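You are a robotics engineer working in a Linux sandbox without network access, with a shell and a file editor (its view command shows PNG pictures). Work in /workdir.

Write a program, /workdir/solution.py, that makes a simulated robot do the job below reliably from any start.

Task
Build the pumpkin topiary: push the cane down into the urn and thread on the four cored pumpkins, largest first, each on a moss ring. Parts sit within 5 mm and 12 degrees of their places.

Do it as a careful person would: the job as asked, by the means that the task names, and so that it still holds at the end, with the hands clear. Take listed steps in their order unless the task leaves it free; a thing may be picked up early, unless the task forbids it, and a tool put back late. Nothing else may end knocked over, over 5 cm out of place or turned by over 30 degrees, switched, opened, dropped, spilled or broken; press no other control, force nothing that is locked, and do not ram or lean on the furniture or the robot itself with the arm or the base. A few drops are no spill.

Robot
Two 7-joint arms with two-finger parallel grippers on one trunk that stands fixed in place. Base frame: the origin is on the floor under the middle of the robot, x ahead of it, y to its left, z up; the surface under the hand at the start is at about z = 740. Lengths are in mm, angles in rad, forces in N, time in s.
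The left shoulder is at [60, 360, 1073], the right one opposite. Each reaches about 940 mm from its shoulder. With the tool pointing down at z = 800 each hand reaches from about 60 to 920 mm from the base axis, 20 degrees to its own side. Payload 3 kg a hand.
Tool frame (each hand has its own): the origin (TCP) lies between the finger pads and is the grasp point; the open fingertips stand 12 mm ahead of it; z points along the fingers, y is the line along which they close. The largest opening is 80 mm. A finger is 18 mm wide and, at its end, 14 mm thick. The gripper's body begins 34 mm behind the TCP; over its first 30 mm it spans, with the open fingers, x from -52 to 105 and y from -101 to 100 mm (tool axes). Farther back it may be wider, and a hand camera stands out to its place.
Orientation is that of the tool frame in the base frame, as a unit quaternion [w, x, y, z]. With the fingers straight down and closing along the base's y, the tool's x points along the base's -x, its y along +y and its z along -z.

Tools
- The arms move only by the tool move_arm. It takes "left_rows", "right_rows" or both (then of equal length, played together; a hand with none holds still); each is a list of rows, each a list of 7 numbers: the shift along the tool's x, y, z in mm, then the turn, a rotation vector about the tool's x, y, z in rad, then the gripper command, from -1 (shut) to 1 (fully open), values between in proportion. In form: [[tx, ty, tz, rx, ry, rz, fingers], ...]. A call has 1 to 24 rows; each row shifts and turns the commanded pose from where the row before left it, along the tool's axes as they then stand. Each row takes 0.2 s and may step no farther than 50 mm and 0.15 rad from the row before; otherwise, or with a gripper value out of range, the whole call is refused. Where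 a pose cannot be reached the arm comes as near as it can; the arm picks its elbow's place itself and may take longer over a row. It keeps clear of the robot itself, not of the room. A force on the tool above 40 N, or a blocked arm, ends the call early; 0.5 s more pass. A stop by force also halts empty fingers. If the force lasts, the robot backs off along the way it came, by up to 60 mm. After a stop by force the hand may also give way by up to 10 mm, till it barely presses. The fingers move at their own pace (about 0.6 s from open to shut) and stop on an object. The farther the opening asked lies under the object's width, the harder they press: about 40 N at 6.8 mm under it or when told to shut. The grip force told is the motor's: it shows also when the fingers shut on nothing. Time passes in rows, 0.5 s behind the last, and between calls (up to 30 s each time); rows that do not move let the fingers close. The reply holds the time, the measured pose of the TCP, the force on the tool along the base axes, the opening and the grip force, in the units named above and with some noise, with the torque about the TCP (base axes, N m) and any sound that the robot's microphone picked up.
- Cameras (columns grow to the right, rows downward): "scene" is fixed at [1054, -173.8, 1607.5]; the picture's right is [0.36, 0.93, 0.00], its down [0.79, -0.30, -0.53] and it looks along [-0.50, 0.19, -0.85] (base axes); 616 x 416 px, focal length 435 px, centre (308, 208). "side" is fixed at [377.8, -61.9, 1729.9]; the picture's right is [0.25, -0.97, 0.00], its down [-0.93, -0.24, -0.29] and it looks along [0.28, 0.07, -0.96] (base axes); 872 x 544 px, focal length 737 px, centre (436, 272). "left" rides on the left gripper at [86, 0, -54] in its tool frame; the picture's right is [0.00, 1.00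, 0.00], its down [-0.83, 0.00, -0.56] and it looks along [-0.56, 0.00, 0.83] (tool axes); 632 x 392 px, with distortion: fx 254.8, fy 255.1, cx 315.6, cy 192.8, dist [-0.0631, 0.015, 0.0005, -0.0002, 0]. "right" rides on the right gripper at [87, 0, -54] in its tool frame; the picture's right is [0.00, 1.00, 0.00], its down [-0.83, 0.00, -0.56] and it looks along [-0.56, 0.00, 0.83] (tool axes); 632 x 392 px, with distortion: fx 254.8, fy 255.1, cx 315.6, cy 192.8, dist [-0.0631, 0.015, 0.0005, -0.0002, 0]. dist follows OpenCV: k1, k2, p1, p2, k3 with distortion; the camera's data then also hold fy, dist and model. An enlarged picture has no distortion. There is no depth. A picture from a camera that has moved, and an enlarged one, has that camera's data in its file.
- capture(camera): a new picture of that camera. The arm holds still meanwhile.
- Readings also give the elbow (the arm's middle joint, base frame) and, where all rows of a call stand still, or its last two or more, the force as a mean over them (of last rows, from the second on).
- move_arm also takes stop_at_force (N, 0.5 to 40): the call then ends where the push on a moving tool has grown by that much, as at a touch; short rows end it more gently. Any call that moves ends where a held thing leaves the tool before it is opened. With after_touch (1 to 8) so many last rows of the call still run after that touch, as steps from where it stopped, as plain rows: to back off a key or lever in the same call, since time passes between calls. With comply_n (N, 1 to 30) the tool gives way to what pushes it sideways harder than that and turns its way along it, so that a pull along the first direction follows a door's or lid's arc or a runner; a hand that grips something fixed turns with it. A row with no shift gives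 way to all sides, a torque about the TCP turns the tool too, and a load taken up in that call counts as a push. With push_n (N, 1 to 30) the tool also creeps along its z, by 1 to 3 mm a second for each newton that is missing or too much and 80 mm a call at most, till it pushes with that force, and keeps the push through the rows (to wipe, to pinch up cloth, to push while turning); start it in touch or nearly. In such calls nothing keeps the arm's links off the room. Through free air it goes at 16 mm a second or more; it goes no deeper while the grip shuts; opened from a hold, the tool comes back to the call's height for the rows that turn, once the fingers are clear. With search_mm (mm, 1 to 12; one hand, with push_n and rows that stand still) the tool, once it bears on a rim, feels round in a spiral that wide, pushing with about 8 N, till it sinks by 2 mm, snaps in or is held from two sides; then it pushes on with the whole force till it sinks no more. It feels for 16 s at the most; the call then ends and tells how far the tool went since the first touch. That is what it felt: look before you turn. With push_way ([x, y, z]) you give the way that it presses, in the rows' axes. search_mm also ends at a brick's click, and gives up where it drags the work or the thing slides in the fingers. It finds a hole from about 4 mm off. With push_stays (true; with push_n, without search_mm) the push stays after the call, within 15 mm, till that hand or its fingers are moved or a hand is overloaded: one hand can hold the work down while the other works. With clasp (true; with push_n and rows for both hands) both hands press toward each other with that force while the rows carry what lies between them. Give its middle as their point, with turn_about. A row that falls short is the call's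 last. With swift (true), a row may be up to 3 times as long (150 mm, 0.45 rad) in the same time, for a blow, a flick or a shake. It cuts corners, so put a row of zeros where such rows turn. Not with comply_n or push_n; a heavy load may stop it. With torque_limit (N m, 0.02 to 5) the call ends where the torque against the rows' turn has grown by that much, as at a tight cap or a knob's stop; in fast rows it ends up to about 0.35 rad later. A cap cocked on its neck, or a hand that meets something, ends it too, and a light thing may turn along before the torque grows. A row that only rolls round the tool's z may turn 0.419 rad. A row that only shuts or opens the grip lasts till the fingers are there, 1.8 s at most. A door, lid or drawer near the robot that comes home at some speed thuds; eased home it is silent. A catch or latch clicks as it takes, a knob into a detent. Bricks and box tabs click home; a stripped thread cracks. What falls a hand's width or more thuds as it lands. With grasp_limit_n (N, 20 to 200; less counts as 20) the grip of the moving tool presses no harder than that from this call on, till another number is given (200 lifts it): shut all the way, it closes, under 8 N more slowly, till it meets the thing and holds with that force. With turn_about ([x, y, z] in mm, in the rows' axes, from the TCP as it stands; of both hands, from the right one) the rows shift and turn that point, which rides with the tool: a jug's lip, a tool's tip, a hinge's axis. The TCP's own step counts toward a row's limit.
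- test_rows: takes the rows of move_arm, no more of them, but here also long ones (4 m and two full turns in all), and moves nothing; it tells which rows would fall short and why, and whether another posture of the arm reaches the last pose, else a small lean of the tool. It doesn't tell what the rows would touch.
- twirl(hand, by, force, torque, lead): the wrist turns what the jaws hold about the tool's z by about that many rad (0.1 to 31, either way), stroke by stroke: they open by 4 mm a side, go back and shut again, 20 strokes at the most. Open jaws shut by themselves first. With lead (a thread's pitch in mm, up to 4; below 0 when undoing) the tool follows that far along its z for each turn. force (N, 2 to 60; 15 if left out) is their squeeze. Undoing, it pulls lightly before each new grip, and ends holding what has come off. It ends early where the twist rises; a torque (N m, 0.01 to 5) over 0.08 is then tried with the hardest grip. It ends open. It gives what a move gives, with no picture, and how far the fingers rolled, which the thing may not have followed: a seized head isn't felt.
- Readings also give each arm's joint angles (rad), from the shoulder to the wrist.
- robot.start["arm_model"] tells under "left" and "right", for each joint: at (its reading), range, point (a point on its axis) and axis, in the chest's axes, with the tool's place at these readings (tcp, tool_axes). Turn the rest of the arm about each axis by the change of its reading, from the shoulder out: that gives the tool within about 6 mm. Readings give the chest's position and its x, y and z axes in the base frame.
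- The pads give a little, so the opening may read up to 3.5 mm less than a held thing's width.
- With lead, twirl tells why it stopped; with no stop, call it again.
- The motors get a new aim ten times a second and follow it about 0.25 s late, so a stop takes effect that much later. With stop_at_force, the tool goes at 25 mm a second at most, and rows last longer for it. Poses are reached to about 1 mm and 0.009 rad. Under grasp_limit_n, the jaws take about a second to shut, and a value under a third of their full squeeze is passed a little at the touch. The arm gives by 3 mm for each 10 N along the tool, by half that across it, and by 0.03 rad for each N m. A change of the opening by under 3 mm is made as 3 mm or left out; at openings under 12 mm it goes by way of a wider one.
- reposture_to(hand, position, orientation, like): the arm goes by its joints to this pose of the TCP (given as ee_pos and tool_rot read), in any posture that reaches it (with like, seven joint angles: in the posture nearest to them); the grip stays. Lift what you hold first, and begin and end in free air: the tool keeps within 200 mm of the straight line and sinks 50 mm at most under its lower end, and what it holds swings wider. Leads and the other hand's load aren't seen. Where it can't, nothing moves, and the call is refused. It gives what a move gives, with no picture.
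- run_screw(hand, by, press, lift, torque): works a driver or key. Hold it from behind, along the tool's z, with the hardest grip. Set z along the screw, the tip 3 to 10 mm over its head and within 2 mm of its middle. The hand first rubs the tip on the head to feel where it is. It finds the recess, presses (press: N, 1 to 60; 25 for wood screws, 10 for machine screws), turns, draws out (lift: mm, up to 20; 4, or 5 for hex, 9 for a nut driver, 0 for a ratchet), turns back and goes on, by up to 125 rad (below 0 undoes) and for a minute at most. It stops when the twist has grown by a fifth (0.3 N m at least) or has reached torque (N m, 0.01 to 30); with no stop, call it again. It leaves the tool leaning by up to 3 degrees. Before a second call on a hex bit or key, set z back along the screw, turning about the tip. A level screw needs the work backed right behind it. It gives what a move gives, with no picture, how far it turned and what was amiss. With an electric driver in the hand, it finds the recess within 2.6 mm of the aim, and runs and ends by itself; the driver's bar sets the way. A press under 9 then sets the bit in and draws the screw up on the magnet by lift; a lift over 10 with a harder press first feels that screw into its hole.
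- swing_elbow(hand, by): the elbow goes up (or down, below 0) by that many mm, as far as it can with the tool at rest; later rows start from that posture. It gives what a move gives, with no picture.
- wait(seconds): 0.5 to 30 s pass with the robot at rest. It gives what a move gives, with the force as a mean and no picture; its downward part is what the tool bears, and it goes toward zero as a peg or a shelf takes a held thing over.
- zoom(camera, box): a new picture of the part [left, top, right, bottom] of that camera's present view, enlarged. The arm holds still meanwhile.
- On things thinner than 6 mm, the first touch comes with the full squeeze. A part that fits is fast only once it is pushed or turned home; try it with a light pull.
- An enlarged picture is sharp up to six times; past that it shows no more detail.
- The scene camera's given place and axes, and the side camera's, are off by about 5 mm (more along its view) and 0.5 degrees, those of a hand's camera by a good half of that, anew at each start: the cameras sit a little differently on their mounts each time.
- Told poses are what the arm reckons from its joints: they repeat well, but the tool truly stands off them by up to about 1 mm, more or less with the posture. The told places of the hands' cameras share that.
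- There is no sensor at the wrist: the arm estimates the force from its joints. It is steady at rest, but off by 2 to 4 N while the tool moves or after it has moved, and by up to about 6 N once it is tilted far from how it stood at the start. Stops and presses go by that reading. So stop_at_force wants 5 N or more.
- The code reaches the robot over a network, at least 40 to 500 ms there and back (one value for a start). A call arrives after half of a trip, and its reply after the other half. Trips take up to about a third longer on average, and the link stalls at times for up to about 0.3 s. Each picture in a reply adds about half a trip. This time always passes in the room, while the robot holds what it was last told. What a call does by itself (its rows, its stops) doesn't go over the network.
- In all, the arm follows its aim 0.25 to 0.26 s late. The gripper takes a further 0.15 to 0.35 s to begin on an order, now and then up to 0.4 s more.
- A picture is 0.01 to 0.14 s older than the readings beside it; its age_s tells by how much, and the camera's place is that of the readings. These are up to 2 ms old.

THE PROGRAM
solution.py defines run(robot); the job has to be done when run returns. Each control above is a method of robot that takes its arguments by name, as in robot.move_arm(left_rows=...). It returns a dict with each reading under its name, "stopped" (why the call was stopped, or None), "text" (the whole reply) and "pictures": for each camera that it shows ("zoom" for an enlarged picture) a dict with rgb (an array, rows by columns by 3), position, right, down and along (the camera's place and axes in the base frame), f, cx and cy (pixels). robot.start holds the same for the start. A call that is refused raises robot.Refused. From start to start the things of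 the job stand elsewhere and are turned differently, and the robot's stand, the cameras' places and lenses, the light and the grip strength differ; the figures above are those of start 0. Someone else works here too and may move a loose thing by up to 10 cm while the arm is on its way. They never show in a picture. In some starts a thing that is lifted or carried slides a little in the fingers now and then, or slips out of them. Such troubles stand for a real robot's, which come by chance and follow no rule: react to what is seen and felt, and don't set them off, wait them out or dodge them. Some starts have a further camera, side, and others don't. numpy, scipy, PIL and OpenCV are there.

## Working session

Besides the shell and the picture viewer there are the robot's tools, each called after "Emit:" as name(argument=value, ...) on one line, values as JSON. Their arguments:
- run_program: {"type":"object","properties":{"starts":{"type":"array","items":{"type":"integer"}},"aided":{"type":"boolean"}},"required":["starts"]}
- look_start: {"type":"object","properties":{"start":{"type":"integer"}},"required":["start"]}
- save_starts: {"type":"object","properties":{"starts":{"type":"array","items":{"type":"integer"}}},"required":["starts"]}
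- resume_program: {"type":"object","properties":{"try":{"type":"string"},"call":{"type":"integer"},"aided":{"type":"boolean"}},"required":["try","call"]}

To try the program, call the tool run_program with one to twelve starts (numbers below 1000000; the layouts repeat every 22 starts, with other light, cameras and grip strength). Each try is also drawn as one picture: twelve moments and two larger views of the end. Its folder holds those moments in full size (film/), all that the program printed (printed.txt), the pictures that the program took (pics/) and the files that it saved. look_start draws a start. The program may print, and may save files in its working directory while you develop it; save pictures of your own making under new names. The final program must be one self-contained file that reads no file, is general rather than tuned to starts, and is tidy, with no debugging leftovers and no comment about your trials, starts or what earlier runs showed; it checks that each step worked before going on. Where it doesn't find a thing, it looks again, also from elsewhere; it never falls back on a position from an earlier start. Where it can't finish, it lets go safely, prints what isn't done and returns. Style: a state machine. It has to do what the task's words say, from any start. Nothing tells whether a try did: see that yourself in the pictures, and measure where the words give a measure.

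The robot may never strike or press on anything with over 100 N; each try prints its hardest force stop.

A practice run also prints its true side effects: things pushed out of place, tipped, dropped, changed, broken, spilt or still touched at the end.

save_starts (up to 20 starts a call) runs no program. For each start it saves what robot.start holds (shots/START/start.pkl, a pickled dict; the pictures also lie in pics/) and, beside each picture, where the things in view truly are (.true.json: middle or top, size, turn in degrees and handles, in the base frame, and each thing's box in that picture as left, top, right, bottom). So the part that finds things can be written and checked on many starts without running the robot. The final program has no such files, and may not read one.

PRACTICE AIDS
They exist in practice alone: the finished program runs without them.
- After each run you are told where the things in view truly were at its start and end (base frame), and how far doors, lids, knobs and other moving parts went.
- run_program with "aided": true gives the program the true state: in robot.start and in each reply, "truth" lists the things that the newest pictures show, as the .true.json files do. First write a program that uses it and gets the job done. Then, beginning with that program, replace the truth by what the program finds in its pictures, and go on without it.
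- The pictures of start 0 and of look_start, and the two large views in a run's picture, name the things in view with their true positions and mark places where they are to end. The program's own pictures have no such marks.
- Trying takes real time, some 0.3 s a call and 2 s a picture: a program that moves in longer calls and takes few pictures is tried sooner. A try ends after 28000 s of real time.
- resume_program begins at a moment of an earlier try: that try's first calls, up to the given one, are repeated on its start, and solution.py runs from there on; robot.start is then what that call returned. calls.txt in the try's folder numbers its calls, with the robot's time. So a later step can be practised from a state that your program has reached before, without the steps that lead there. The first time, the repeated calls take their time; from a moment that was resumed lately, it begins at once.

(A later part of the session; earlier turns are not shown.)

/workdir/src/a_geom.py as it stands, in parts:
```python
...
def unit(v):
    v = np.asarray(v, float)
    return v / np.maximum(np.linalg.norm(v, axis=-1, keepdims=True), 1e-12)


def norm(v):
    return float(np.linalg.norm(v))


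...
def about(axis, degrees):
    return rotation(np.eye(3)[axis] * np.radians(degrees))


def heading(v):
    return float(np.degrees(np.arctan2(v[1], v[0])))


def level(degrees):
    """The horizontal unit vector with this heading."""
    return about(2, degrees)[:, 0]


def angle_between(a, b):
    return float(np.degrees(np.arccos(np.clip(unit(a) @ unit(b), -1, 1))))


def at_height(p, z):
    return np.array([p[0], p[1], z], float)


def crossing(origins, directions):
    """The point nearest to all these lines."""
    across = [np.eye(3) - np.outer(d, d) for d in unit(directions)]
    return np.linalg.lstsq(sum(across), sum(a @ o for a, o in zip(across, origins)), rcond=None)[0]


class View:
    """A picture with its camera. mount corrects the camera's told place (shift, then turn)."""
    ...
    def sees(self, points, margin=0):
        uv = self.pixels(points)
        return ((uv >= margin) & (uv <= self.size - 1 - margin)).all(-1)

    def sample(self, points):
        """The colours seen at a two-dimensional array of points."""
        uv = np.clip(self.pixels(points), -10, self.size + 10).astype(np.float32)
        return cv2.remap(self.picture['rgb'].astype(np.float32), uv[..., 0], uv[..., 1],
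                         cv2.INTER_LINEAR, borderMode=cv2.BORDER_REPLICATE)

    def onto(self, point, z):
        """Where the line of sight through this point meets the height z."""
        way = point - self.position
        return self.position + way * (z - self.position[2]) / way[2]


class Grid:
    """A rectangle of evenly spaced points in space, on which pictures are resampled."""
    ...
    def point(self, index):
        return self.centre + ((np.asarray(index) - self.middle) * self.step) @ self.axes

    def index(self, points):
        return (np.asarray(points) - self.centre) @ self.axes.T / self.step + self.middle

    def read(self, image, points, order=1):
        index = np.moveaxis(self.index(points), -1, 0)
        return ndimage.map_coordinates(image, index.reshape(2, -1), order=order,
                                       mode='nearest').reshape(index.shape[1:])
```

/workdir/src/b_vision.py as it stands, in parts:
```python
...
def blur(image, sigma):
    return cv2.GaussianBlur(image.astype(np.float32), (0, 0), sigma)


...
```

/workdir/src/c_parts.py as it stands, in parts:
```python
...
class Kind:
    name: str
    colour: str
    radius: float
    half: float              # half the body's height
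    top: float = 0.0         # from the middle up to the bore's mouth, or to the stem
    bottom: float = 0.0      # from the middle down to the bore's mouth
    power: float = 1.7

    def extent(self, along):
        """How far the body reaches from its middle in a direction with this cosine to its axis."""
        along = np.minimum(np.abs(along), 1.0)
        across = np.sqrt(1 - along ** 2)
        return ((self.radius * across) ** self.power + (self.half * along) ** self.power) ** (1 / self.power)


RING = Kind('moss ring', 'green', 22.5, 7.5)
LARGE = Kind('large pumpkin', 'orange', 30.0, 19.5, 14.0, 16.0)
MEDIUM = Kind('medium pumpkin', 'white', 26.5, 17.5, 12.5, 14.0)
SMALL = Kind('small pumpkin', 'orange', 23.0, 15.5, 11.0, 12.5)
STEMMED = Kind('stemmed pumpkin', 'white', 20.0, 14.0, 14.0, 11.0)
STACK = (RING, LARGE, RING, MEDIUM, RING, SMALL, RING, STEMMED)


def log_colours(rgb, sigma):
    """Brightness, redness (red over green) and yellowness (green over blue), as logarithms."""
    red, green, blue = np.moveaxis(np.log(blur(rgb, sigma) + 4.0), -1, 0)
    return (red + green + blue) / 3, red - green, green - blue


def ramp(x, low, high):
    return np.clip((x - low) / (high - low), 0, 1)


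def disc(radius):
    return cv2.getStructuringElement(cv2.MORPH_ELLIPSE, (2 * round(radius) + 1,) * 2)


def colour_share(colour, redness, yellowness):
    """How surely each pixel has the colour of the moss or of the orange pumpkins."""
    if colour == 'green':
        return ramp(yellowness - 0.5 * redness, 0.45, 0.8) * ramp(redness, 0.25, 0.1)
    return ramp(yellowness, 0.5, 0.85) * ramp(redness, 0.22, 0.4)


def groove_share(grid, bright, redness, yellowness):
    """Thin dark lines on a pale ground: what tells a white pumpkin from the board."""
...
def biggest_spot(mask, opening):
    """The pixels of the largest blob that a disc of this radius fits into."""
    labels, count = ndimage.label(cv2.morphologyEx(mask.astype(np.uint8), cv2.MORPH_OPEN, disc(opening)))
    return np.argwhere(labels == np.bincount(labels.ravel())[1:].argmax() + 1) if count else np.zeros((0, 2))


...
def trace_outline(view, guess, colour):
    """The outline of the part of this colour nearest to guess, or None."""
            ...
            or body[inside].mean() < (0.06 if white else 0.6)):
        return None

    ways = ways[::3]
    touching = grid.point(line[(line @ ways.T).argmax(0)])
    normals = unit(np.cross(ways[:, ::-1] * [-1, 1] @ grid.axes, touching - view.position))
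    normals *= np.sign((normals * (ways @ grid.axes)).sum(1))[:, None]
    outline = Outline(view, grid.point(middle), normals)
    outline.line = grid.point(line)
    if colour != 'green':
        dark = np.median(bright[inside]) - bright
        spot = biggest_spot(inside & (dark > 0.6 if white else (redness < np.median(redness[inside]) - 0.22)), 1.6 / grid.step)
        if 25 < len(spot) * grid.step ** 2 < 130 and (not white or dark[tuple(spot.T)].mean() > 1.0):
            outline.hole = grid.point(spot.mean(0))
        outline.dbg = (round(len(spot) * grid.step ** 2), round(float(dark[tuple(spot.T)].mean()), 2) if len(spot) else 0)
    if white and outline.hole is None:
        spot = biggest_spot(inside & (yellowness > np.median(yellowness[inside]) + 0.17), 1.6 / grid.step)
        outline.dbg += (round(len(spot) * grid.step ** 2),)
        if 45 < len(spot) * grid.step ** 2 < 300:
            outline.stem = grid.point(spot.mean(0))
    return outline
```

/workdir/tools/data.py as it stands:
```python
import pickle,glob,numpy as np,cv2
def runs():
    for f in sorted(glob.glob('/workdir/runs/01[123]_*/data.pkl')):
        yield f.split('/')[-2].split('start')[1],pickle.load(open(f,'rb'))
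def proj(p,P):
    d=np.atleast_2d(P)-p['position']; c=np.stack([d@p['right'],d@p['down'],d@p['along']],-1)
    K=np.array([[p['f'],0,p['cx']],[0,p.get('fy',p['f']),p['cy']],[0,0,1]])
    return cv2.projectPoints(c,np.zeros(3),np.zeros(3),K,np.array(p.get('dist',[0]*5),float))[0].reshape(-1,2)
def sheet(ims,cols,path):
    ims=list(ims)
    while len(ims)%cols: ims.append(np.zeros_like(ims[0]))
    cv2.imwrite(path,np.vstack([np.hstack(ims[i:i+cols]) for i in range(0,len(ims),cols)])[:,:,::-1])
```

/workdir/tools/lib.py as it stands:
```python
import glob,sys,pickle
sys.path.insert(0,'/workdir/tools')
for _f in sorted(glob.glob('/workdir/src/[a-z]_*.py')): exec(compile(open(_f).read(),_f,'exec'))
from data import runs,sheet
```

View /workdir/view/a.png

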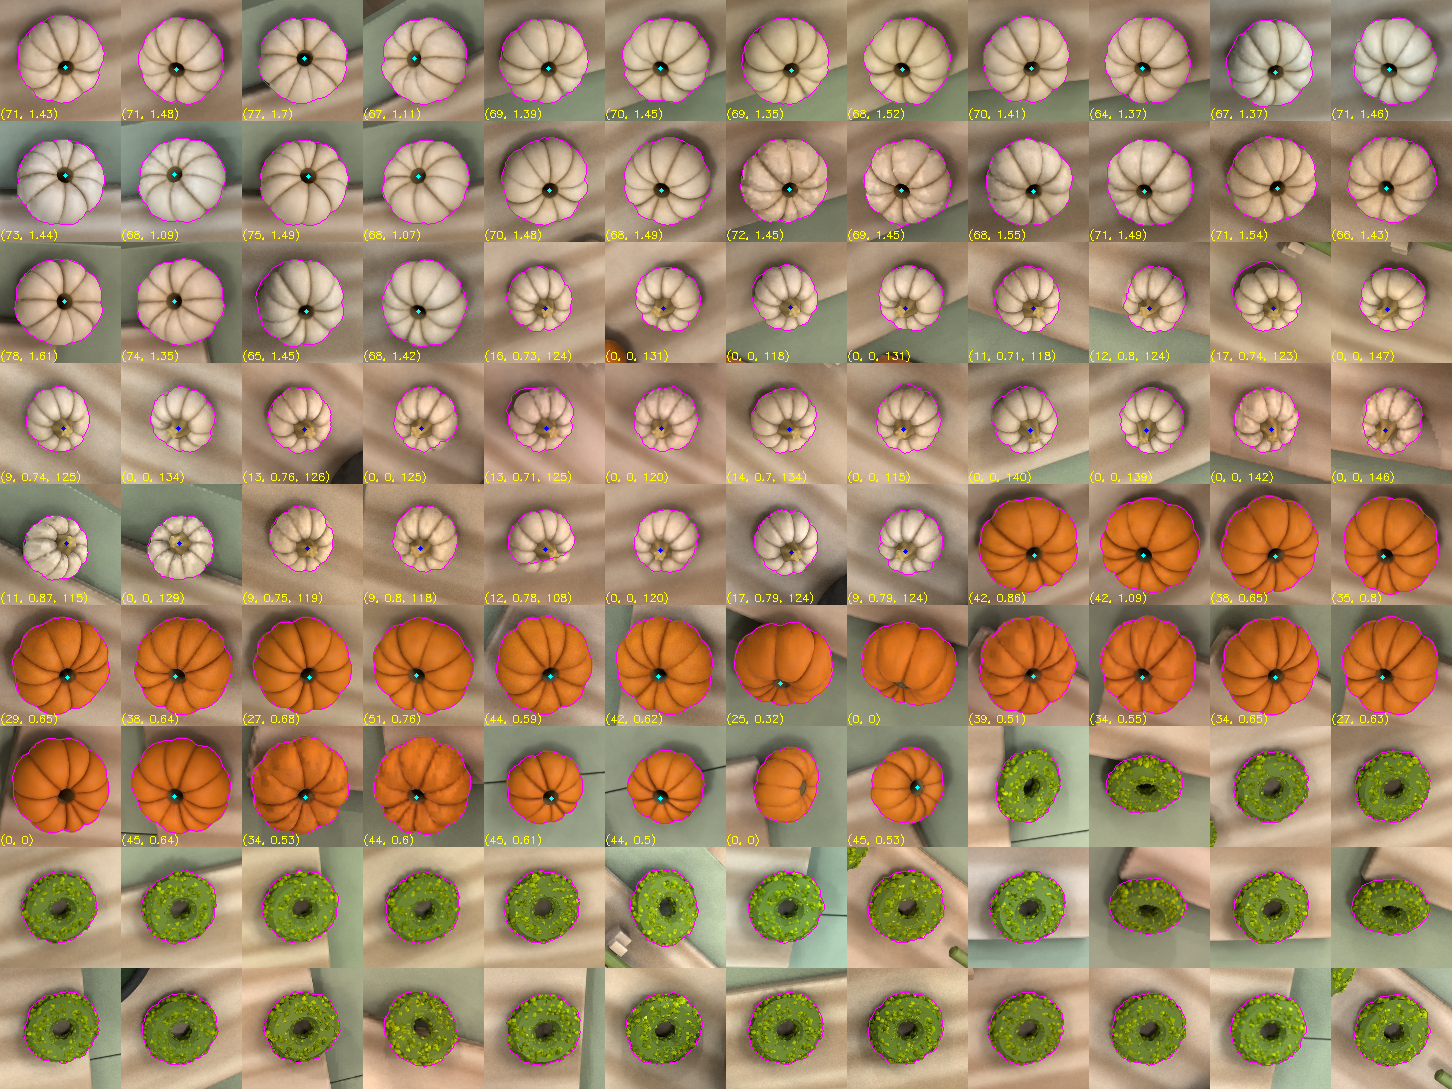

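```bash
cd /workdir; python3 - <<'E'
p='src/c_parts.py'; s=open(p).read()
a=s.index("    if colour != 'green':\n        dark"); b=s.index("    if white and outline.hole is None")
s=s[:a]+"""    if colour != 'green':
        red = bright + (2 * redness + yellowness) / 3
        dark = np.median(red[inside]) - red
        spot = biggest_spot(inside & (dark > 0.65), 2 / grid.step)
        if 35 < len(spot) * grid.step ** 2 < 130 and dark[tuple(spot.T)].mean() > 0.95:
            outline.hole = grid.point(spot.mean(0))
        outline.dbg = (round(len(spot) * grid.step ** 2), round(float(dark[tuple(spot.T)].mean()), 2) if len(spot) else 0)
"""+s[b:]
open(p,'w').write(s)
E
cat > /tmp/a.py <<'E'
exec(open('/workdir/tools/lib.py').read())
M=pickle.load(open('/workdir/tools/mounts.pkl','rb'))
np.set_printoptions(precision=2,suppress=True,linewidth=200)
K=dict(mo=RING,la=LARGE,sm=SMALL,me=MEDIUM,st=STEMMED)
D={k:[] for k in K}
for s,d in runs():
    P=[x for x in d['shots'] if x['tag']=='part']
    for a,b in zip(P,P[1:]):
        if a['thing']!=b['thing']: continue
        t=a['thing']; k=t['name'][:2]; c=np.array(t['centre'])
        O=[trace_outline(View(x['pic'],M[s,x['hand']]),c,K[k].colour) for x in(a,b)]
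        for o in O: o.view.picture=None
        D[k].append((s,t,O))
for k,L in D.items():
    F=[(s,t,O) for s,t,O in L if t['tilt']==0]
    def res(x,fixed=False):
        out=[]
        for i,(s,t,O) in enumerate(F):
            kk=Kind('','',x[0],x[1],power=x[2]); c=np.r_[x[4+2*i:6+2*i],t['foot_top_z'][0]+x[3]]
            for o in O: out.append(o.normals@(o.view.position-c)-kk.extent(o.normals[:,2]))
        return np.concatenate(out)
    x0=np.r_[K[k].radius,K[k].half,1.7,K[k].half,np.array([t['centre'][:2] for s,t,O in F]).ravel()]
    r=optimize.least_squares(res,x0,loss='soft_l1',f_scale=.5)
    e=(r.x-x0)[4:].reshape(-1,2)
    print(k,len(F),'radius,half,power,zc',r.x[:4],'rms',res(r.x).std().round(2),'xy err',e.mean(0),e.std(0),abs(e).max(0))
    if k!='mo':
        for s,t,O in L:
            if t['tilt'] in(0,180):
                q=[o.hole if o.hole is not None else o.stem for o in O]
                if any(x is None for x in q): print('  none',s,[o.dbg for o in O]); continue
                p=crossing([o.view.position for o in O],[x-o.view.position for x,o in zip(q,O)])
                print('  ',s,t['tilt'],p-np.r_[t['centre'][:2],t['foot_top_z'][0]],[o.dbg for o in O])
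pickle.dump([(k,s,t,[(o.view.position,o.middle,o.normals,o.hole,o.stem) for o in O]) for k,L in D.items() for s,t,O in L],open('/tmp/outl.pkl','wb'))
E
python3 /tmp/a.py
```

```text
mo 44 radius,half,power,zc [22.98  8.17  1.62  7.3 ] rms 0.36 xy err [ 0.27 -0.19] [0.5 0.6] [1.41 1.27]
la 11 radius,half,power,zc [29.06 20.52  1.71 19.57] rms 0.53 xy err [ 0.31 -0.23] [0.33 0.44] [0.67 0.88]
   18 0 [ 0.33 -0.27 32.12] [(65, 1.29), (68, 1.43)]
   2 0 [ 0.95 -0.1  32.11] [(61, 1.2), (64, 1.33)]
   100 0 [ 0.46  0.99 31.39] [(62, 1.24), (60, 1.23)]
   109 0 [-0.28 -0.12 32.84] [(65, 1.28), (59, 1.25)]
   11 0 [-0.37 -0.36 32.56] [(62, 1.18), (61, 1.3)]
   25 0 [ 0.45 -0.76 31.62] [(53, 1.14), (57, 1.21)]
   3 0 [ 0.38 -0.36 32.66] [(61, 1.08), (60, 1.26)]
   42 0 [-0.04  0.18 32.07] [(65, 1.22), (57, 1.19)]
   48 0 [ 0.28 -1.1  30.62] [(55, 1.12), (58, 1.31)]
   50 0 [ 0.43 -1.06 32.67] [(60, 1.27), (66, 1.47)]
   8 0 [ 0.35 -0.33 32.63] [(62, 1.16), (63, 1.25)]
sm 11 radius,half,power,zc [22.54 20.15  2.08 14.69] rms 0.52 xy err [ 0.16 -0.35] [0.62 0.44] [1.22 1.16]
   18 180 [ 0.6   0.29 29.66] [(57, 1.18), (57, 1.19)]
   100 0 [-0.61 -0.17 24.14] [(54, 1.2), (53, 1.21)]
   109 0 [ 0.1   0.35 26.  ] [(51, 1.2), (56, 1.22)]
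   11 0 [-0.3  -0.61 24.09] [(54, 1.22), (45, 1.24)]
   14 0 [-0.32 -0.31 24.51] [(60, 1.25), (59, 1.16)]
   25 0 [ 0.32 -0.32 24.05] [(54, 1.17), (49, 1.17)]
   3 0 [ 0.6   0.98 24.87] [(53, 1.21), (49, 1.22)]
   48 0 [-0.15 -0.34 24.41] [(52, 1.32), (53, 1.23)]
   50 0 [-0.03 -0.29 26.2 ] [(55, 1.34), (57, 1.32)]
   59 0 [-0.72 -0.5  23.47] [(57, 1.24), (56, 1.24)]
   8 0 [-0.06 -1.2  25.04] [(54, 1.27), (54, 1.27)]
   80 0 [-0.33 -0.28 24.15] [(54, 1.29), (48, 1.15)]
me 10 radius,half,power,zc [26.12 22.15  1.87 16.65] rms 0.57 xy err [ 0.36 -0.24] [0.72 0.53] [1.75 1.08]
   18 0 [-0.23  0.16 29.08] [(62, 1.3), (65, 1.35)]
   100 0 [ 0.15 -0.13 28.01] [(61, 1.26), (62, 1.34)]
   109 0 [ 0.17 -0.28 29.2 ] [(59, 1.23), (63, 1.41)]
   11 0 [-0.58 -0.95 28.57] [(58, 1.34), (56, 1.27)]
   14 0 [ 2.15  0.38 27.08] [(60, 1.24), (63, 1.37)]
   42 0 [ 0.56  0.35 28.28] [(64, 1.31), (64, 1.34)]
   48 0 [ 0.3  -0.92 27.74] [(60, 1.35), (62, 1.33)]
   50 0 [ 0.43 -0.07 29.44] [(60, 1.48), (64, 1.41)]
   59 0 [-1.9  -0.27 29.92] [(61, 1.41), (60, 1.34)]
   80 0 [ 0.6  -0.42 27.97] [(56, 1.35), (57, 1.38)]
st 13 radius,half,power,zc [19.57 18.44  1.83 13.4 ] rms 0.67 xy err [ 0.08 -0.19] [0.44 0.85] [1.24 1.5 ]
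   18 0 [ 1.02 -1.1  24.08] [(0, 0, 118), (0, 0, 131)]
   2 0 [ 0.27  0.82 26.  ] [(0, 0, 118), (0, 0, 126)]
   100 0 [ 0.3   1.68 25.86] [(0, 0, 120), (0, 0, 124)]
   109 0 [ 0.03 -0.32 27.79] [(0, 0, 122), (0, 0, 141)]
   11 0 [-0.01 -0.16 26.1 ] [(0, 0, 122), (0, 0, 130)]
   14 0 [ 0.63  0.39 25.04] [(0, 0, 118), (0, 0, 121)]
   25 0 [ 0.08 -0.62 26.98] [(0, 0, 131), (0, 0, 120)]
   3 0 [ 0.29 -0.08 27.21] [(0, 0, 128), (0, 0, 119)]
   42 0 [ 0.97 -0.78 26.34] [(0, 0, 139), (0, 0, 138)]
   48 0 [ 0.87 -1.29 27.35] [(0, 0, 139), (0, 0, 145)]
   59 0 [-1.41  0.08 27.07] [(0, 0, 123), (0, 0, 123)]
   8 0 [-0.13 -0.69 27.36] [(0, 0, 134), (0, 0, 121)]
   80 0 [-0.06  1.25 27.63] [(0, 0, 118), (0, 0, 124)]
```

```bash
cd /workdir; python3 - <<'E'
p='src/c_parts.py'; s=open(p).read()
a=s.index("    top: float = 0.0"); b=s.index("def log_colours")
s=s[:a]+'''    top: float = 0.0         # from the middle up to the bore's mouth, or to the stem
    bottom: float = 0.0      # from the middle down to the bore's mouth

    def extent(self, along):
        """How far the body reaches from its middle in a direction with this cosine to its axis."""
        along = np.minimum(np.abs(along), 1.0)
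        return ((self.radius * np.sqrt(1 - along ** 2)) ** 1.55 + (self.half * along) ** 1.55) ** (1 / 1.55)


RING = Kind('moss ring', 'green', 23.0, 7.5)
LARGE = Kind('large pumpkin', 'orange', 29.0, 19.5, 12.6, 18.0)
MEDIUM = Kind('medium pumpkin', 'white', 26.0, 17.5, 11.0, 16.2)
SMALL = Kind('small pumpkin', 'orange', 22.5, 15.5, 9.2, 14.2)
STEMMED = Kind('stemmed pumpkin', 'white', 19.6, 14.0, 12.5, 13.0)
STACK = (RING, LARGE, RING, MEDIUM, RING, SMALL, RING, STEMMED)


'''+s[b:]
s+='''@dataclass(eq=False)
class Part:
    kind: Kind
    centre: np.ndarray
    axis: np.ndarray         # from its bottom to its top
    flat: bool = False       # it lies level on the board or on the table

    @property
    def ready(self):
        return self.flat and self.axis[2] > 0


def shape_misses(outlines, kind, centre, axis):
    """By how much a part in this pose misses what the pictures show, in units of their noise."""
    misses = []
    for outline in outlines:
        eye = outline.view.position
        misses.append((outline.normals @ (eye - centre) - kind.extent(outline.normals @ axis)) / 1.5)
        shows_top = axis @ (eye - centre) > 0
        if outline.hole is not None:
            mouth = centre + axis * (kind.top if shows_top and kind is not STEMMED else -kind.bottom)
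            misses.append(np.cross(mouth - eye, unit(outline.hole - eye)) / 0.6)
        if outline.stem is not None:
            misses.append(np.cross(centre + axis * kind.top - eye, unit(outline.stem - eye)) / 1.2)
    return np.concatenate(misses)


def solve(misses, first):
    """The parameters with the least robust sum of squared misses, and that sum."""
    fit = optimize.least_squares(misses, first, loss='soft_l1', max_nfev=25, xtol=1e-4, ftol=1e-4)
    return fit.x, 2 * fit.cost


def fit_part(outlines, colour, board):
    """The part that these outlines from different places show, or None."""
    middle = crossing([o.view.position for o in outlines], [o.middle - o.view.position for o in outlines])
    leans = [UP] + [unit(UP + level(way)) for way in range(0, 360, 90)]
    fits = []
    for kind in dict.fromkeys(k for k in STACK if k.colour == colour):
        for side in (1,) if kind is RING else (1, -1):
            doubt = 0.0 if side > 0 else 3.0
            for lean in leans:
                def pose(x):
                    return x[:3], side * unit(np.r_[x[3:] / 20, 1.0])
                x, cost = solve(lambda x: shape_misses(outlines, kind, *pose(x)), np.r_[middle, 20 * lean[:2] / lean[2]])
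                fits.append((cost + doubt + 8.0, Part(kind, *pose(x))))
            inset = board.inset(middle)
            if inset > 2 or inset < -0.7 * kind.radius:
                z = (BOARD_Z if inset > 0 else TABLE_Z) + kind.half
                x, cost = solve(lambda x: np.r_[shape_misses(outlines, kind, x, side * UP), (x[2] - z) / 0.6], middle)
                fits.append((cost + doubt, Part(kind, at_height(x, z), side * UP, True)))
    cost, part = min(fits, key=lambda fit: fit[0])
    part.dbg = sorted((round(c, 1), p.kind.name[:2], p.flat, round(float(p.axis[2]), 2)) for c, p in fits)
    return part if cost < 22 * len(outlines) and TABLE_Z < part.centre[2] < CANE_TOP_Z else None


'''
open(p,'w').write(s)
E
cat > src/d_survey.py <<'E'
# ---------------------------------------------------------------------------------------------
# The whole table in wide pictures
# ---------------------------------------------------------------------------------------------

@dataclass
class Board:
    centre: np.ndarray
    yaw: float

    def place(self, ahead, left):
        """The point on the board that lies this far from its middle."""
        return self.centre + np.multiply.outer(ahead, level(self.yaw)) + np.multiply.outer(left, level(self.yaw + 90))

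    def local(self, points):
        return ((points - self.centre) @ about(2, self.yaw))[..., :2]

    def inset(self, points):
        """How far inside the board's edge the points lie; below zero outside."""
        over = np.abs(self.local(points)) - BOARD_HALF
        return -np.linalg.norm(np.maximum(over, 0), axis=-1) - np.minimum(over.max(-1), 0)


def table_grid(z, step):
    return Grid([760, 50, z], [320, 640], step)


def table_map(views, grid, measure):
    """The highest value of measure(brightness, redness, yellowness) that any view gives on the grid."""
    best = np.zeros(grid.shape, np.float32)
    for view in views:
        seen = view.sees(grid.points, 2)
        if seen.any():
            window = ndimage.find_objects(seen.astype(int))[0]
            colours = log_colours(view.sample(grid.points[window]), 0.7)
            best[window] = np.maximum(best[window], measure(*colours) * seen[window])
    return best


def peaks(grid, image, least, apart):
    """The points where the image peaks above least, highest first."""
    top = (image == ndimage.maximum_filter(image, round(2 * apart / grid.step))) & (image > least)
    found = []
    for point in grid.point(np.argwhere(top)[np.argsort(-image[top])]):
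        if all(norm(point - other) > apart for other in found):
            found.append(point)
    return found


def find_board(views):
    """The board, as the rectangle that is redder than the table all along its edge; or None."""
    grid = table_grid(BOARD_Z, 2.0)
    maps = [(log_colours(view.sample(grid.points), 1.0)[1], view.sees(grid.points, 2)) for view in views]
    run = np.linspace(-0.95, 0.95, 30)
    rim = np.concatenate([np.stack(pair, -1) for s in (-1, 1) for pair in ((run, s + 0 * run), (s + 0 * run, run))])
    out = np.where(np.abs(rim) == 1, rim, 0)

    def contrast(x, gap):
        board, total, count = Board(at_height(x, BOARD_Z), x[2]), 0.0, 0
        inner, outer = (board.place(*(rim * BOARD_HALF + side * gap * out).T) for side in (-1, 1))
        for redness, seen in maps:
            both = grid.read(seen, inner, 0) & grid.read(seen, outer, 0)
            total += (np.clip(grid.read(redness, inner) - grid.read(redness, outer), -0.1, 0.15) * both).sum()
            count += both.sum()
        return total / max(count, len(rim))

    trials = [(x, y, 0) for x in range(640, 821, 20) for y in range(-160, 261, 20)]
    x = max(trials, key=lambda x: contrast(x, 22))
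    for gap in (20, 8, 3):
        x = optimize.minimize(lambda x: -contrast(x, gap), x, method='Nelder-Mead', options=dict(
            initial_simplex=x + np.r_[np.zeros((1, 3)), np.diag([gap, gap, gap / 5])], xatol=0.2, fatol=1e-3)).x
    return Board(at_height(x, BOARD_Z), x[2]) if contrast(x, 6) > 0.06 else None


def find_urns(views, board):
    """Places that look like the urn's round, dark green foam, the likeliest first."""
    grid = table_grid(FOAM_Z, 2.0)
    foam = table_map(views, grid, lambda bright, redness, yellowness:
                     ramp(redness, -0.12, -0.25) * ramp(yellowness, 0.0, 0.15) * ramp(yellowness, 0.8, 0.6))
    share = cv2.filter2D(foam, -1, disc(40 / grid.step) / disc(40 / grid.step).sum())
    return peaks(grid, share * (board.inset(grid.points) > -150), 0.25, 60)


def find_candidates(views, colour):
    """Places where a part of this colour seems to lie, the likeliest first."""
    grid = table_grid(BOARD_Z + 12, 1.0)
    if colour == 'white':
        def measure(bright, redness, yellowness):
            blue = cv2.dilate((yellowness < -0.15).astype(np.uint8), disc(8))
            lines = groove_share(grid, bright, redness, yellowness) * (blue == 0)
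            crossed = [np.minimum(blur(lines * (np.abs(np.gradient(blur(bright, 0.7))[i]) > 0.015), 9), 1) for i in (0, 1)]
            return np.minimum(*crossed)
        return peaks(grid, table_map(views, grid, measure), 0.03, 30)
    share = table_map(views, grid, lambda bright, *hues: blur(colour_share(colour, *hues), 10))
    return peaks(grid, share, 0.35, 25)


E
cat > /tmp/a.py <<'E'
exec(open('/workdir/tools/lib.py').read())
import time
M=pickle.load(open('/workdir/tools/mounts.pkl','rb'))
np.set_printoptions(precision=1,suppress=True,linewidth=200)
K=dict(mo=RING,la=LARGE,sm=SMALL,me=MEDIUM,st=STEMMED)
for s,d in runs():
    t0=time.time()
    V=[View(x['pic']) for x in d['shots'] if x['tag']=='survey']; Z=[View(x['pic']) for x in d['shots'] if x['tag']=='surveyzoom']
    B=find_board(V); tb=[t for t in d['truth'] if 'board' in t['name']]
    U=find_urns(V,B); tu=[t for t in d['truth'] if 'urn' in t['name']][0]['centre']
    t1=time.time()
    print(s,'board',(B.centre-tb[0]['centre'])[:2] if tb else B.centre,round(B.yaw-tb[0]['yaw']-90,1) if tb else B.yaw,'urn',[(u-tu)[:2] for u in U],round(t1-t0,1))
    T=[t for t in d['truth'] if t['name'][:2] in K]
    for col in('green','orange','white'):
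        C=find_candidates(Z,col); o=[]
        for c in C:
            e=[norm((c-t['centre'])[:2]) for t in T if K[t['name'][:2]].colour==col]
            o.append(f'{min(e):.0f}' if min(e)<30 else f'({c[0]:.0f},{c[1]-B.centre[1]:.0f})')
        print('    ',col,*o,end='')
    print('  ',round(time.time()-t1,1))
    P=[x for x in d['shots'] if x['tag']=='part']
    for a,b in zip(P,P[1:]):
        if a['thing']!=b['thing']: continue
        t=a['thing']; k=t['name'][:2]; c=np.array(t['centre'])
        O=[trace_outline(View(x['pic'],M[s,x['hand']]),c,K[k].colour) for x in(a,b)]
        p=fit_part(O,K[k].colour,B)
        if p is None: print('   NONE',t); continue
        alt=[x for x in p.dbg if x[1:3]!=p.dbg[0][1:3] or x[3]*p.dbg[0][3]<0][:1] or [(99,)]
        if t['tilt']!=0 or not p.ready or p.kind is not K[k] or alt[0][0]-p.dbg[0][0]<3 or p.dbg[0][0]>20:
            print('     ',k,t['tilt'],p.kind.name[:2],p.flat,p.centre-c,round(angle_between(p.axis,UP)),'dir',round(heading(p.axis)),'loc',B.local(c).round(),p.dbg[0][0],alt[0])
E
python3 /tmp/a.py
```

```text
18 board [-2.8  0.9] -0.0 urn [array([-1., -2.])] 0.3
     green 9 10 9 7     orange 5 9 (697,484)     white 21 28 (853,35) (616,62) (985,650) (616,-64) (659,-260) (1047,-55) (518,140) (922,-107) (1027,-114) (938,-63) (883,-77) (787,261) (925,4) (517,40) (656,279) (584,-251) (474,276) (903,112) (1062,633) (1045,496)   3.1
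      mo 25 mo False [0.1 0.1 0.3] 26 dir 93 loc [ 53. 271.] 11.2 (99,)
      sm 180 sm True [ 0.7  0.3 -0.5] 180 dir -180 loc [-43. 319.] 16.4 (np.float64(21.9), 'sm', False, 0.97)
      st 0 st True [ 0.6 -1.2 -5. ] 0 dir 0 loc [-10.  94.] 13.6 (np.float64(14.9), 'st', False, 1.0)
      mo 27 mo False [ 3.2 -0.3 -7.6] 24 dir -1 loc [ 149. -200.] 14.3 (np.float64(95.6), 'mo', True, 1.0)
      mo 37 mo False [-0.4 -0.1  2.2] 39 dir 178 loc [-137. -169.] 10.1 (99,)
2 board [-4.7 -3. ] 0.0 urn [array([-1.,  0.])] 0.3
     green 5 6 4 4     orange 6 3     white 14 (988,660) 23 (863,46) (879,-70) (622,-62) (939,-60) (1050,-52) (598,60) (1062,640) (655,262) (1080,540) (661,-263) (1028,-113) (1080,-233)   2.9
      me 34 me False [ 0.3  0.3 -0.2] 32 dir -180 loc [-146.  194.] 13.9 (np.float64(22.0), 'me', False, -0.88)
      sm 47 sm False [-0.7  0.5  0.2] 49 dir 78 loc [-114.  276.] 17.2 (np.float64(32.7), 'sm', False, -0.7)
100 board [-2.5 -2. ] 0.6 urn [array([0., 1.])] 0.3
     green 5 5 14 10     orange 6 3 (699,487) (701,556)     white (617,-61) (988,662) 3 30 (659,-263) (1048,-45) (617,65) (881,-61) (578,-251) (757,533) (935,-48) (514,-44) (520,146) (1044,-106) (474,93) (520,-3) (853,47) (793,-261) (902,50) (924,-104) (497,-92) (525,190) (658,261) (617,442) (500,-230) (700,600) (1064,644)   2.6
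109 board [-3.7 -1.3] -0.5 urn [array([-1., -1.])] 0.2
     green 9 5 6 7 (821,-31) (809,10)     orange 1 4 (701,478) (704,543) (980,-56) (919,-77)     white 2 (1007,657) (654,-262) (1040,-64) 21 (866,32) (917,-127) (886,-82) (598,57) (785,-255) (522,141) (796,263) (1021,-122) (946,-72) (520,-4) (664,260) (583,-254) (605,109)   2.7
      st 0 st True [-0.  -0.6 -5. ] 0 dir 0 loc [-52. -56.] 27.5 (np.float64(35.4), 'st', False, 1.0)
11 board [-4.9 -3. ] 0.0 urn [array([-3., -2.])] 0.3
     green 7 7 4 14 (757,-13)     orange 3 4     white 12 (616,-63) (615,64) (930,-58) 6 (754,527) (1080,-235) (919,126) (788,-271) (1043,-55) (473,281) (789,409) (903,44) (656,603) (648,533) (854,35) (515,-4) (989,-9) (698,603) (657,261) (917,-109) (505,-386) (657,-276) (513,185) (1080,510) (473,186) (572,-10) (863,422) (761,43) (871,-59) (965,-115) (920,-575)   2.7
      mo 32 mo False [-0.1 -0.4  0.5] 34 dir -177 loc [-138.  -49.] 10.4 (99,)
      mo 27 mo False [-0.3 -0.1  0.1] 26 dir -1 loc [ 151. -204.] 12.5 (99,)
14 board [-1.5 -0.3] 0.3 urn [array([-1.,  1.]), array([237., 295.]), array([103., 309.])] 0.3
     green 10 8 6 6     orange 4 1     white 5 7 (917,-142) (1039,-82) (522,131) (606,57) (568,-246) (656,-256) (859,18) (595,-59) (787,-259) (524,-18) (570,150) (660,258) (518,-56) (882,-88) (523,175) (616,426) (605,-107) (1064,-196) (473,176) (658,400)   2.8
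      la 37 la False [ 1.6  0.3 -4.3] 33 dir 2 loc [ 150. -200.] 11.3 (np.float64(14.3), 'la', False, -0.84)
25 board [710.1  99.  752. ] -0.044989938602427046 urn [array([-6.,  3.])] 0.3
     green 8 20 6 30     orange 15 4     white 7 13 (895,38) (600,67) (615,-45) (751,520) (519,139) (972,-14) (661,-265) (1050,-68) (518,-7) (780,39) (657,264) (520,40) (899,103) (473,279) (513,-383) (739,591) (657,591) (522,-48) (604,417) (782,-268) (782,-232) (700,591)   2.7
      me 42 me False [-0.1  0.2 -0.3] 44 dir -179 loc [-146.  205.] 18.5 (np.float64(27.5), 'me', False, -0.8)
      sm 0 sm True [ 0.6 -0.5  0.5] 0 dir 0 loc [ 21. 248.] 21.6 (np.float64(26.4), 'sm', False, 1.0)
      mo 29 mo False [ 0.7 -0.6 -1.5] 28 dir -1 loc [ 146. -235.] 11.6 (99,)
3 board [-1.1  1.4] 0.3 urn [array([2., 3.])] 0.2
     green 2 10 7 17     orange 7 7 (697,541) (697,475)     white 12 6 (616,-53) (1051,-65) (904,33) (520,134) (659,-264) (601,59) (508,-386) (911,105) (660,260) (789,32) (882,-79) (513,-8) (1028,-127) (517,39) (956,-40) (611,112) (639,-374) (512,-52)   2.8
      me 42 me False [ 0.8  1.1 -0.3] 43 dir -179 loc [-146.  201.] 16.8 (np.float64(26.2), 'me', False, -0.81)
      mo 29 mo False [ 0.6 -0.2 -0.3] 28 dir -1 loc [ 144. -240.] 11.3 (99,)
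42 board [-3.  -1.5] 0.1 urn [array([-1., -2.])] 0.2
     green 10 5 5 8     orange 3 13 (699,485) (952,-11)     white 24 (616,64) 29 (859,39) 10 (1003,668) (617,-64) (1045,-55) (885,-74) (656,-260) (521,140) (1080,644) (521,-5) (514,185) (583,-254) (658,594) (474,278) (475,90) (612,-108)   2.8
      mo 35 mo False [ 0.8 -0.2 -1.3] 34 dir -179 loc [-138.  157.] 10.1 (99,)
      sm 28 sm False [-0.4 -0.   0.6] 31 dir 96 loc [-58. 280.] 17.4 (np.float64(23.0), 'sm', False, -0.88)
48 board [-1.5  1.5] -0.0 urn [array([-2.,  0.])] 0.3
     green 7 15 10 4     orange 3 1 (696,478)     white (992,651) 11 (859,35) 6 (1052,513) (595,54) (880,-73) (606,-65) (659,-263) (756,523) (1073,634) (1038,-60) (788,-256) (928,-62) (961,450) (930,2) (917,-117) (988,-12) (584,-253) (577,-215) (660,256) (649,529) (912,106) (700,591) (788,261) (566,243) (616,431) (1004,730) (519,33) (1021,-117) (520,177) (740,588) (863,417) (1055,209) (474,83) (786,36) (803,453) (661,421) (513,-236) (605,103) (522,139) (843,630)   2.8
      mo 39 mo False [ 0.4 -1.1 -0.4] 39 dir -177 loc [-138. -175.] 10.6 (99,)
50 board [-3.  -2.8] 0.0 urn [array([-1., -2.])] 0.3
     green 8 7 6 3 (782,-17) (764,24)     orange 6 5     white 5 7 (1038,-56) (616,58) (656,-259) (875,47) (788,-258) (755,526) (603,-54) (576,-247) (786,403) (916,-120) (941,22) (508,-380) (886,-77) (1045,390) (1080,653) (659,261) (949,-62) (499,-94) (1041,74) (796,262) (759,-403) (916,112) (519,46) (519,-7) (985,18) (868,426) (491,-232) (524,144)   2.7
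      mo 38 mo False [ 0.1 -0.2  0.8] 36 dir 1 loc [ 144. -238.] 12.2 (99,)
      st 39 st False [ 3.8  0.  -2.7] 38 dir -176 loc [-151. -172.] 12.0 (np.float64(39.2), 'st', False, -0.99)
59 board [702.9 102.3 752. ] 3.4954080757746886 urn [array([-4., -1.])] 0.2
     green 9 26 9 7 (760,-11) (758,30)     orange 6 4 (701,477) (968,-61) (957,-23)     white 5 (602,54) 9 (852,19) (1040,-70) (518,130) (902,24) (661,257) (879,-86) (608,-58) (936,-77) (517,176) (916,-146) (913,100) (657,488) (683,567) (586,-257) (758,-421) (916,-222) (785,-284) (789,387) (638,-366) (957,-32) (787,261) (1003,36) (915,-364) (776,39) (615,-111) (473,271) (473,-53) (616,426) (917,177) (577,-205) (520,-10) (914,-449) (548,453) (1066,489) (917,219) (520,-57) (916,-313) (1062,-224) (1046,-289)   2.7
      la 32 la False [-1.1  0.4 -0.2] 30 dir 11 loc [ 157. -189.] 14.5 (np.float64(17.5), 'la', False, -0.86)
8 board [-1.  -1.2] -0.0 urn [array([0., 0.])] 0.2
     green 13 5 4 1     orange 1 2 (702,483) (704,551)     white 12 7 (603,61) (862,39) (617,-64) (889,-77) (659,-260) (522,141) (1049,-55) (945,-62) (907,41) (583,-252) (522,42) (923,-115) (512,-380) (661,260) (473,281) (761,532) (790,-254) (523,2)   2.6
      me 27 me False [ 0.1 -0.8 -0.9] 26 dir 179 loc [-153.  255.] 11.9 (np.float64(19.7), 'me', False, -0.9)
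      mo 32 mo False [-0.6 -1.3  0.2] 34 dir 179 loc [-141.   34.] 10.5 (99,)
      mo 25 mo False [ 0.7  0.3 -0.6] 26 dir 178 loc [-146.  -36.] 11.3 (99,)
80 board [ 0.4 -0.7] -0.2 urn [array([-1., -3.])] 0.2
     green 5 4 6 4     orange 8 6 (699,475)     white 12 13 (1060,-79) (798,-262) (616,62) (930,-143) (616,-60) (666,-258) (522,-8) (575,-251) (1062,-138) (525,129) (853,12) (474,84) (509,-390) (520,36) (663,-311) (521,-52) (613,117) (610,-105) (525,-246) (1004,-2) (520,176) (573,154)   2.6
      sm 0 sm False [-0.1 -0.4 -1. ] 2 dir -7 loc [-132.  191.] 21.0 (np.float64(28.7), 'sm', False, -0.99)
      la 37 la False [0.3 1.6 0.9] 36 dir 3 loc [ 150. -198.] 16.0 (np.float64(19.0), 'la', False, -0.81)
```

```bash
cd /workdir; sed -i "s/return ramp(yellowness - 0.5 \* redness, 0.45, 0.8) \* ramp(redness, 0.25, 0.1)/return ramp(yellowness, 0.52, 0.82) * ramp(redness, 0.25, 0.1)/" src/c_parts.py; cat > /tmp/a.py <<'E'
exec(open('/workdir/tools/lib.py').read())
np.set_printoptions(precision=1,suppress=True,linewidth=200)
grid=table_grid(BOARD_Z+14,1.0)
def pale_of(bright,redness,yellowness,e=4):
    vivid=(np.abs(redness-.08)>.27)|(np.abs(yellowness-.17)>.27)|(bright<np.median(bright)-.6)
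    vivid=cv2.morphologyEx(vivid.astype(np.uint8),cv2.MORPH_OPEN,disc(3))
    return cv2.dilate(vivid,disc(e))==0
def eig(gx,gy,s):
    A,B,C=[blur(q,s) for q in(gx*gx,gx*gy,gy*gy)]
    return np.sqrt(np.maximum((A+C)/2-np.sqrt(((A-C)/2)**2+B*B),0))
def m1(b,r,y):
    gx,gy=np.gradient(b); mag=np.hypot(gx,gy); k=np.minimum(mag,.05)/(mag+1e-9)*pale_of(b,r,y); return eig(gx*k,gy*k,10)
def m2(b,r,y):
    gx,gy=np.gradient(blur(b,.6)-blur(b,3)); mag=np.hypot(gx,gy); k=ramp(mag,.008,.03)/(mag+1e-9)*pale_of(b,r,y); return eig(gx*k,gy*k,10)
def m3(b,r,y):
    return m2(b,r,y)*ramp(blur(b,8)-np.median(b),-.35,.1)
def m4(b,r,y):
    p=pale_of(b,r,y,6)
    gx,gy=np.gradient(blur(b,.6)-blur(b,3)); mag=np.hypot(gx,gy); k=ramp(mag,.008,.03)/(mag+1e-9)*p; return eig(gx*k,gy*k,12)*ramp(blur(p,15),.5,.9)
for s,d in runs():
    V=[View(x['pic']) for x in d['shots'] if x['tag']=='survey']; Z=[View(x['pic']) for x in d['shots'] if x['tag']=='surveyzoom']
    B=find_board(V); L=B.local(grid.points); ok=(L[...,0]>-190)&(L[...,0]<300)&(L[...,1]<430)&(L[...,1]>-560)
    T=[np.array(t['centre']) for t in d['truth'] if t['name'][:2] in('me','st')]
    print(s,end=' ')
    for m in(m1,m2,m4):
        im=table_map(Z,grid,m)*ok; C=peaks(grid,im,1e-4,35); v=[float(grid.read(im,c)) for c in C]
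        e=[min(norm((c-t)[:2]) for t in T) for c in C]
        tr=[max([x for x,c in zip(v,C) if norm((c-t)[:2])<30]+[0]) for t in T]
        f=[(x,c) for x,c,q in zip(v,C,e) if q>=30][0]
        print(f'| {min(tr):.3f} {min(tr)/f[0]:.2f} {B.local(f[1]).round()} e{max(e[:2]):.0f}',end=' ')
    print()
E
python3 /tmp/a.py
```

```text
18 | 0.030 1.14 [ -50. -423.] e20 | 0.528 1.04 [-50. 418.] e28 | 0.497 1.12 [-54. 417.] e29 
2 | 0.027 1.19 [ -47. -426.] e22 | 0.527 1.06 [-50. 424.] e14 | 0.486 1.10 [-53. 423.] e12 
100 | 0.029 1.23 [-122. -250.] e21 | 0.443 0.91 [-47. 427.] e350 | 0.396 0.91 [125. 149.] e37 
109 | 0.030 1.11 [ -63. -428.] e16 | 0.468 0.95 [ -62. -428.] e372 | 0.453 1.03 [ -64. -422.] e22 
11 | 0.028 1.18 [-108.  -63.] e22 | 0.536 1.15 [-44. 422.] e15 | 0.501 1.20 [-54. 265.] e16 
14 | 0.030 1.14 [ -42. -441.] e21 | 0.484 0.97 [ -42. -441.] e23 | 0.440 1.02 [-101.  402.] e25 
25 | 0.030 1.28 [-109.  -41.] e20 | 0.539 1.14 [-105.  413.] e7 | 0.519 1.17 [-106.  413.] e6 
3 | 0.030 1.12 [ -54. -438.] e16 | 0.489 1.02 [ -53. -438.] e23 | 0.441 0.99 [-105.  410.] e213 
42 | 0.030 1.16 [ -57. -426.] e17 | 0.523 0.98 [-38. 423.] e319 | 0.503 1.05 [-41. 423.] e23 
48 | 0.029 1.13 [ -59. -418.] e22 | 0.000 0.00 [120. 177.] e34 | 0.000 0.00 [122. 176.] e34 
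50 | 0.027 0.90 [ 45. 106.] e30 | 0.504 0.94 [100. 134.] e31 | 0.477 0.96 [ 98. 135.] e30 
59 | 0.030 1.10 [ -71. -434.] e25 | 0.529 1.06 [-13. 405.] e22 | 0.512 1.16 [-19. 407.] e27 
8 | 0.027 1.18 [-125. -251.] e21 | 0.505 1.11 [-46. 422.] e19 | 0.452 1.07 [-126. -249.] e25 
80 | 0.029 1.12 [-189. -389.] e18 | 0.490 1.08 [-189.  123.] e25 | 0.475 1.15 [ -38. -267.] e26 
```

```bash
cd /workdir; python3 - <<'E'
p='src/d_survey.py'; s=open(p).read()
a=s.index("def find_candidates")
s=s[:a]+'''def pale_texture(bright, redness, yellowness):
    """High where edges run in all directions on a pale ground, unlike the board's grain."""
    vivid = (np.abs(redness - 0.08) > 0.27) | (np.abs(yellowness - 0.17) > 0.27) | (bright < np.median(bright) - 0.6)
    pale = cv2.dilate(cv2.morphologyEx(vivid.astype(np.uint8), cv2.MORPH_OPEN, disc(3)), disc(4)) == 0
    down, across = np.gradient(bright)
    scale = pale / np.maximum(np.hypot(down, across), 0.08)
    a, b, c = (blur(product * scale ** 2, 11) for product in (down * down, down * across, across * across))
    return np.sqrt(np.maximum((a + c) / 2 - np.hypot((a - c) / 2, b), 0))


def sighted_part(view, guess, colour):
    """The part near guess as far as one picture tells it, taken to lie level; or None."""
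    outline = trace_outline(view, guess, colour)
    if outline is None:
        return None
    centre = view.onto(outline.middle, BOARD_Z + (6 if colour == 'green' else 15))
    reach = outline.normals @ (view.position - centre)
    radius = (reach + np.roll(reach, len(reach) // 2)).max() / 2
    kind = min((k for k in STACK if k.colour == colour), key=lambda k: abs(k.radius + 0.7 - radius))
    part = Part(kind, centre, UP)
    part.dbg = (round(radius - kind.radius, 1), outline.hole is not None or outline.stem is not None) + outline.q
    return part if abs(kind.radius + 0.7 - radius) < 3.5 else None


def find_parts(views, board):
    """The rings and pumpkins that these pictures show on the table, the surest first."""
    grid = table_grid(BOARD_Z + 14, 1.0)
    ahead, left = np.moveaxis(board.local(grid.points), -1, 0)
    on_table = (ahead > -200) & (ahead < 330) & (left > -600) & (left < 440)
    parts = []
    for colour in ('green', 'orange', 'white'):
        if colour == 'white':
            spots = peaks(grid, table_map(views, grid, pale_texture) * on_table, 0.12, 25)[:14]
        else:
            share = table_map(views, grid, lambda bright, *hues: blur(colour_share(colour, *hues), 10))
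            spots = peaks(grid, share * on_table, 0.35, 25)[:10]
        for spot in spots:
            steepest = sorted((v for v in views if v.sees(spot, 30)), key=lambda v: norm(v.position - spot))
            sighted = (sighted_part(view, spot, colour) for view in steepest[:4])
            part = next((p for p in sighted if p), None)
            if part and all(norm(part.centre - other.centre) > 25 for other in parts):
                parts.append(part)
    return parts


'''
open(p,'w').write(s)
p='src/c_parts.py'; s=open(p).read()
s=s.replace("    outline.line = grid.point(line)\n","    outline.line = grid.point(line)\n    outline.q = (round(float((edge[path] > 0.3).mean()), 2), round(float(body[inside].mean()), 2))\n")
open(p,'w').write(s)
E
cat > /tmp/a.py <<'E'
exec(open('/workdir/tools/lib.py').read())
import time
np.set_printoptions(precision=1,suppress=True,linewidth=200)
K=dict(mo=RING,la=LARGE,sm=SMALL,me=MEDIUM,st=STEMMED)
for s,d in runs():
    t0=time.time()
    V=[View(x['pic']) for x in d['shots'] if x['tag']=='survey']; Z=[View(x['pic']) for x in d['shots'] if x['tag']=='surveyzoom']
    B=find_board(V); P=find_parts(Z,B)
    T=[t for t in d['truth'] if t['name'][:2] in K]
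    print(s,round(time.time()-t0,1),end=' ')
    for p in P:
        e=min([norm((p.centre-t['centre'])[:2]) for t in T if K[t['name'][:2]] is p.kind])
        if e>20: print(f'FALSE {p.kind.name[:2]} {B.local(p.centre).round()} {p.dbg}'.replace('np.float64',''),end=' ')
        else: print(f'{p.kind.name[:2]}{e:.0f}',str(p.dbg).replace('np.float64','') if p.kind.colour=='white' else '',end=' ')
    for t in T:
        if not any(norm((p.centre-t['centre'])[:2])<20 and K[t['name'][:2]] is p.kind for p in P): print('MISSED',t['name'],t['centre'],t['tilt'],end=' ')
    print()
E
python3 /tmp/a.py
```

```text
18 5.6 mo9  mo4  mo2  mo1  la4  sm11  st6 ((0.3), True, 0.99, 0.13) me4 ((0.5), True, 0.98, 0.07) 
2 3.9 mo4  mo2  mo5  mo5  la3  sm7  st6 ((-0.0), True, 0.98, 0.12) me5 ((0.6), True, 1.0, 0.15) 
100 5.0 mo3  mo1  mo2  mo1  la5  sm4  st1 ((0.5), True, 0.95, 0.1) me3 ((1.1), True, 0.97, 0.1) 
109 5.2 mo2  mo4  mo1  mo2  la2  sm3  st4 ((0.6), True, 1.0, 0.14) me3 ((0.7), True, 0.97, 0.08) 
11 6.0 mo3  mo3  mo7  mo3  la3  sm4  st4 ((0.8), True, 0.96, 0.1) me2 ((0.1), True, 1.0, 0.08) 
14 4.2 mo1  mo2  mo3  mo2  la8  sm2  st4 ((0.3), True, 0.99, 0.16) me2 ((0.1), True, 0.99, 0.07) 
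25 4.0 mo8  mo4  mo4  mo3  la5  sm5  st5 ((0.3), True, 0.94, 0.09) me2 ((-0.3), True, 1.0, 0.13) 
3 4.3 mo2  mo1  mo2  mo3  la2  sm1  me1 ((-0.0), True, 0.99, 0.14) st1 ((0.7), True, 0.97, 0.13) 
42 5.6 mo1  mo3  mo2  mo0  la3  sm6  st5 ((2.2), True, 0.96, 0.1) me1 ((0.6), True, 0.99, 0.09) FALSE me [-66. 453.] ((3.9), False, 0.96, 0.09) 
48 5.6 mo1  mo0  mo2  mo1  la3  sm1  me1 ((0.5), True, 1.0, 0.09) st4 ((0.1), True, 0.97, 0.09) FALSE me [111. 436.] ((-2.1), False, 0.95, 0.12) 
50 4.4 mo4  mo2  mo2  mo7  la1  sm1  st2 ((1.0), True, 1.0, 0.17) me4 ((0.6), True, 0.99, 0.07) 
59 4.3 mo4  mo4  mo2  mo3  la7  sm5  st4 ((0.8), True, 1.0, 0.14) me2 ((1.4), True, 0.96, 0.06) FALSE me [ -69. -435.] ((2.5), False, 0.81, 0.1) 
8 4.8 mo1  mo2  mo1  mo1  la3  sm2  st1 ((0.7), True, 0.98, 0.09) me3 ((0.3), True, 1.0, 0.15) 
80 3.9 mo1  mo2  mo4  mo4  la5  sm3  st1 ((0.4), True, 0.99, 0.16) me9 ((3.0), True, 0.98, 0.1) 
```

```bash
cd /workdir
ls runs/007_start12/pics runs/008_start12/pics | grep png | tr '\n' ' '; cat > /tmp/a.py <<'E'
exec(open('/workdir/tools/lib.py').read())
ims=[]
for s,d in runs():
    if s in('3','59','50'):
        ims.append([x for x in d['shots'] if x['tag']=='cane'][0]['pic']['rgb'])
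import glob
fs=[f for f in sorted(glob.glob('/workdir/runs/007_start12/pics/*.png')+glob.glob('/workdir/runs/008_start12/pics/*.png')) if '000_' not in f and 'scene' not in f and 'side' not in f]
print(len(fs))
for f in fs[::max(1,len(fs)//9)][:9]: ims.append(cv2.imread(f)[:,:,::-1]); print(f)
sheet([cv2.resize(i,(474,292)) for i in ims],3,'/workdir/view/a.png')
E
python3 /tmp/a.py
```

```text
000_left.png 000_right.png 000_scene.png 000_side.png 019_zoom.png 028_zoom.png 031_zoom.png 034_zoom.png 039_side.png 050_zoom.png 053_zoom.png 062_zoom.png 070_zoom.png 071_zoom.png 073_zoom.png 078_zoom.png 087_zoom.png 094_zoom.png 095_zoom.png 098_zoom.png 102_zoom.png 16
/workdir/runs/007_start12/pics/019_zoom.png
/workdir/runs/007_start12/pics/028_zoom.png
/workdir/runs/007_start12/pics/031_zoom.png
/workdir/runs/007_start12/pics/034_zoom.png
/workdir/runs/008_start12/pics/050_zoom.png
/workdir/runs/008_start12/pics/053_zoom.png
/workdir/runs/008_start12/pics/062_zoom.png
/workdir/runs/008_start12/pics/070_zoom.png
/workdir/runs/008_start12/pics/071_zoom.png
```

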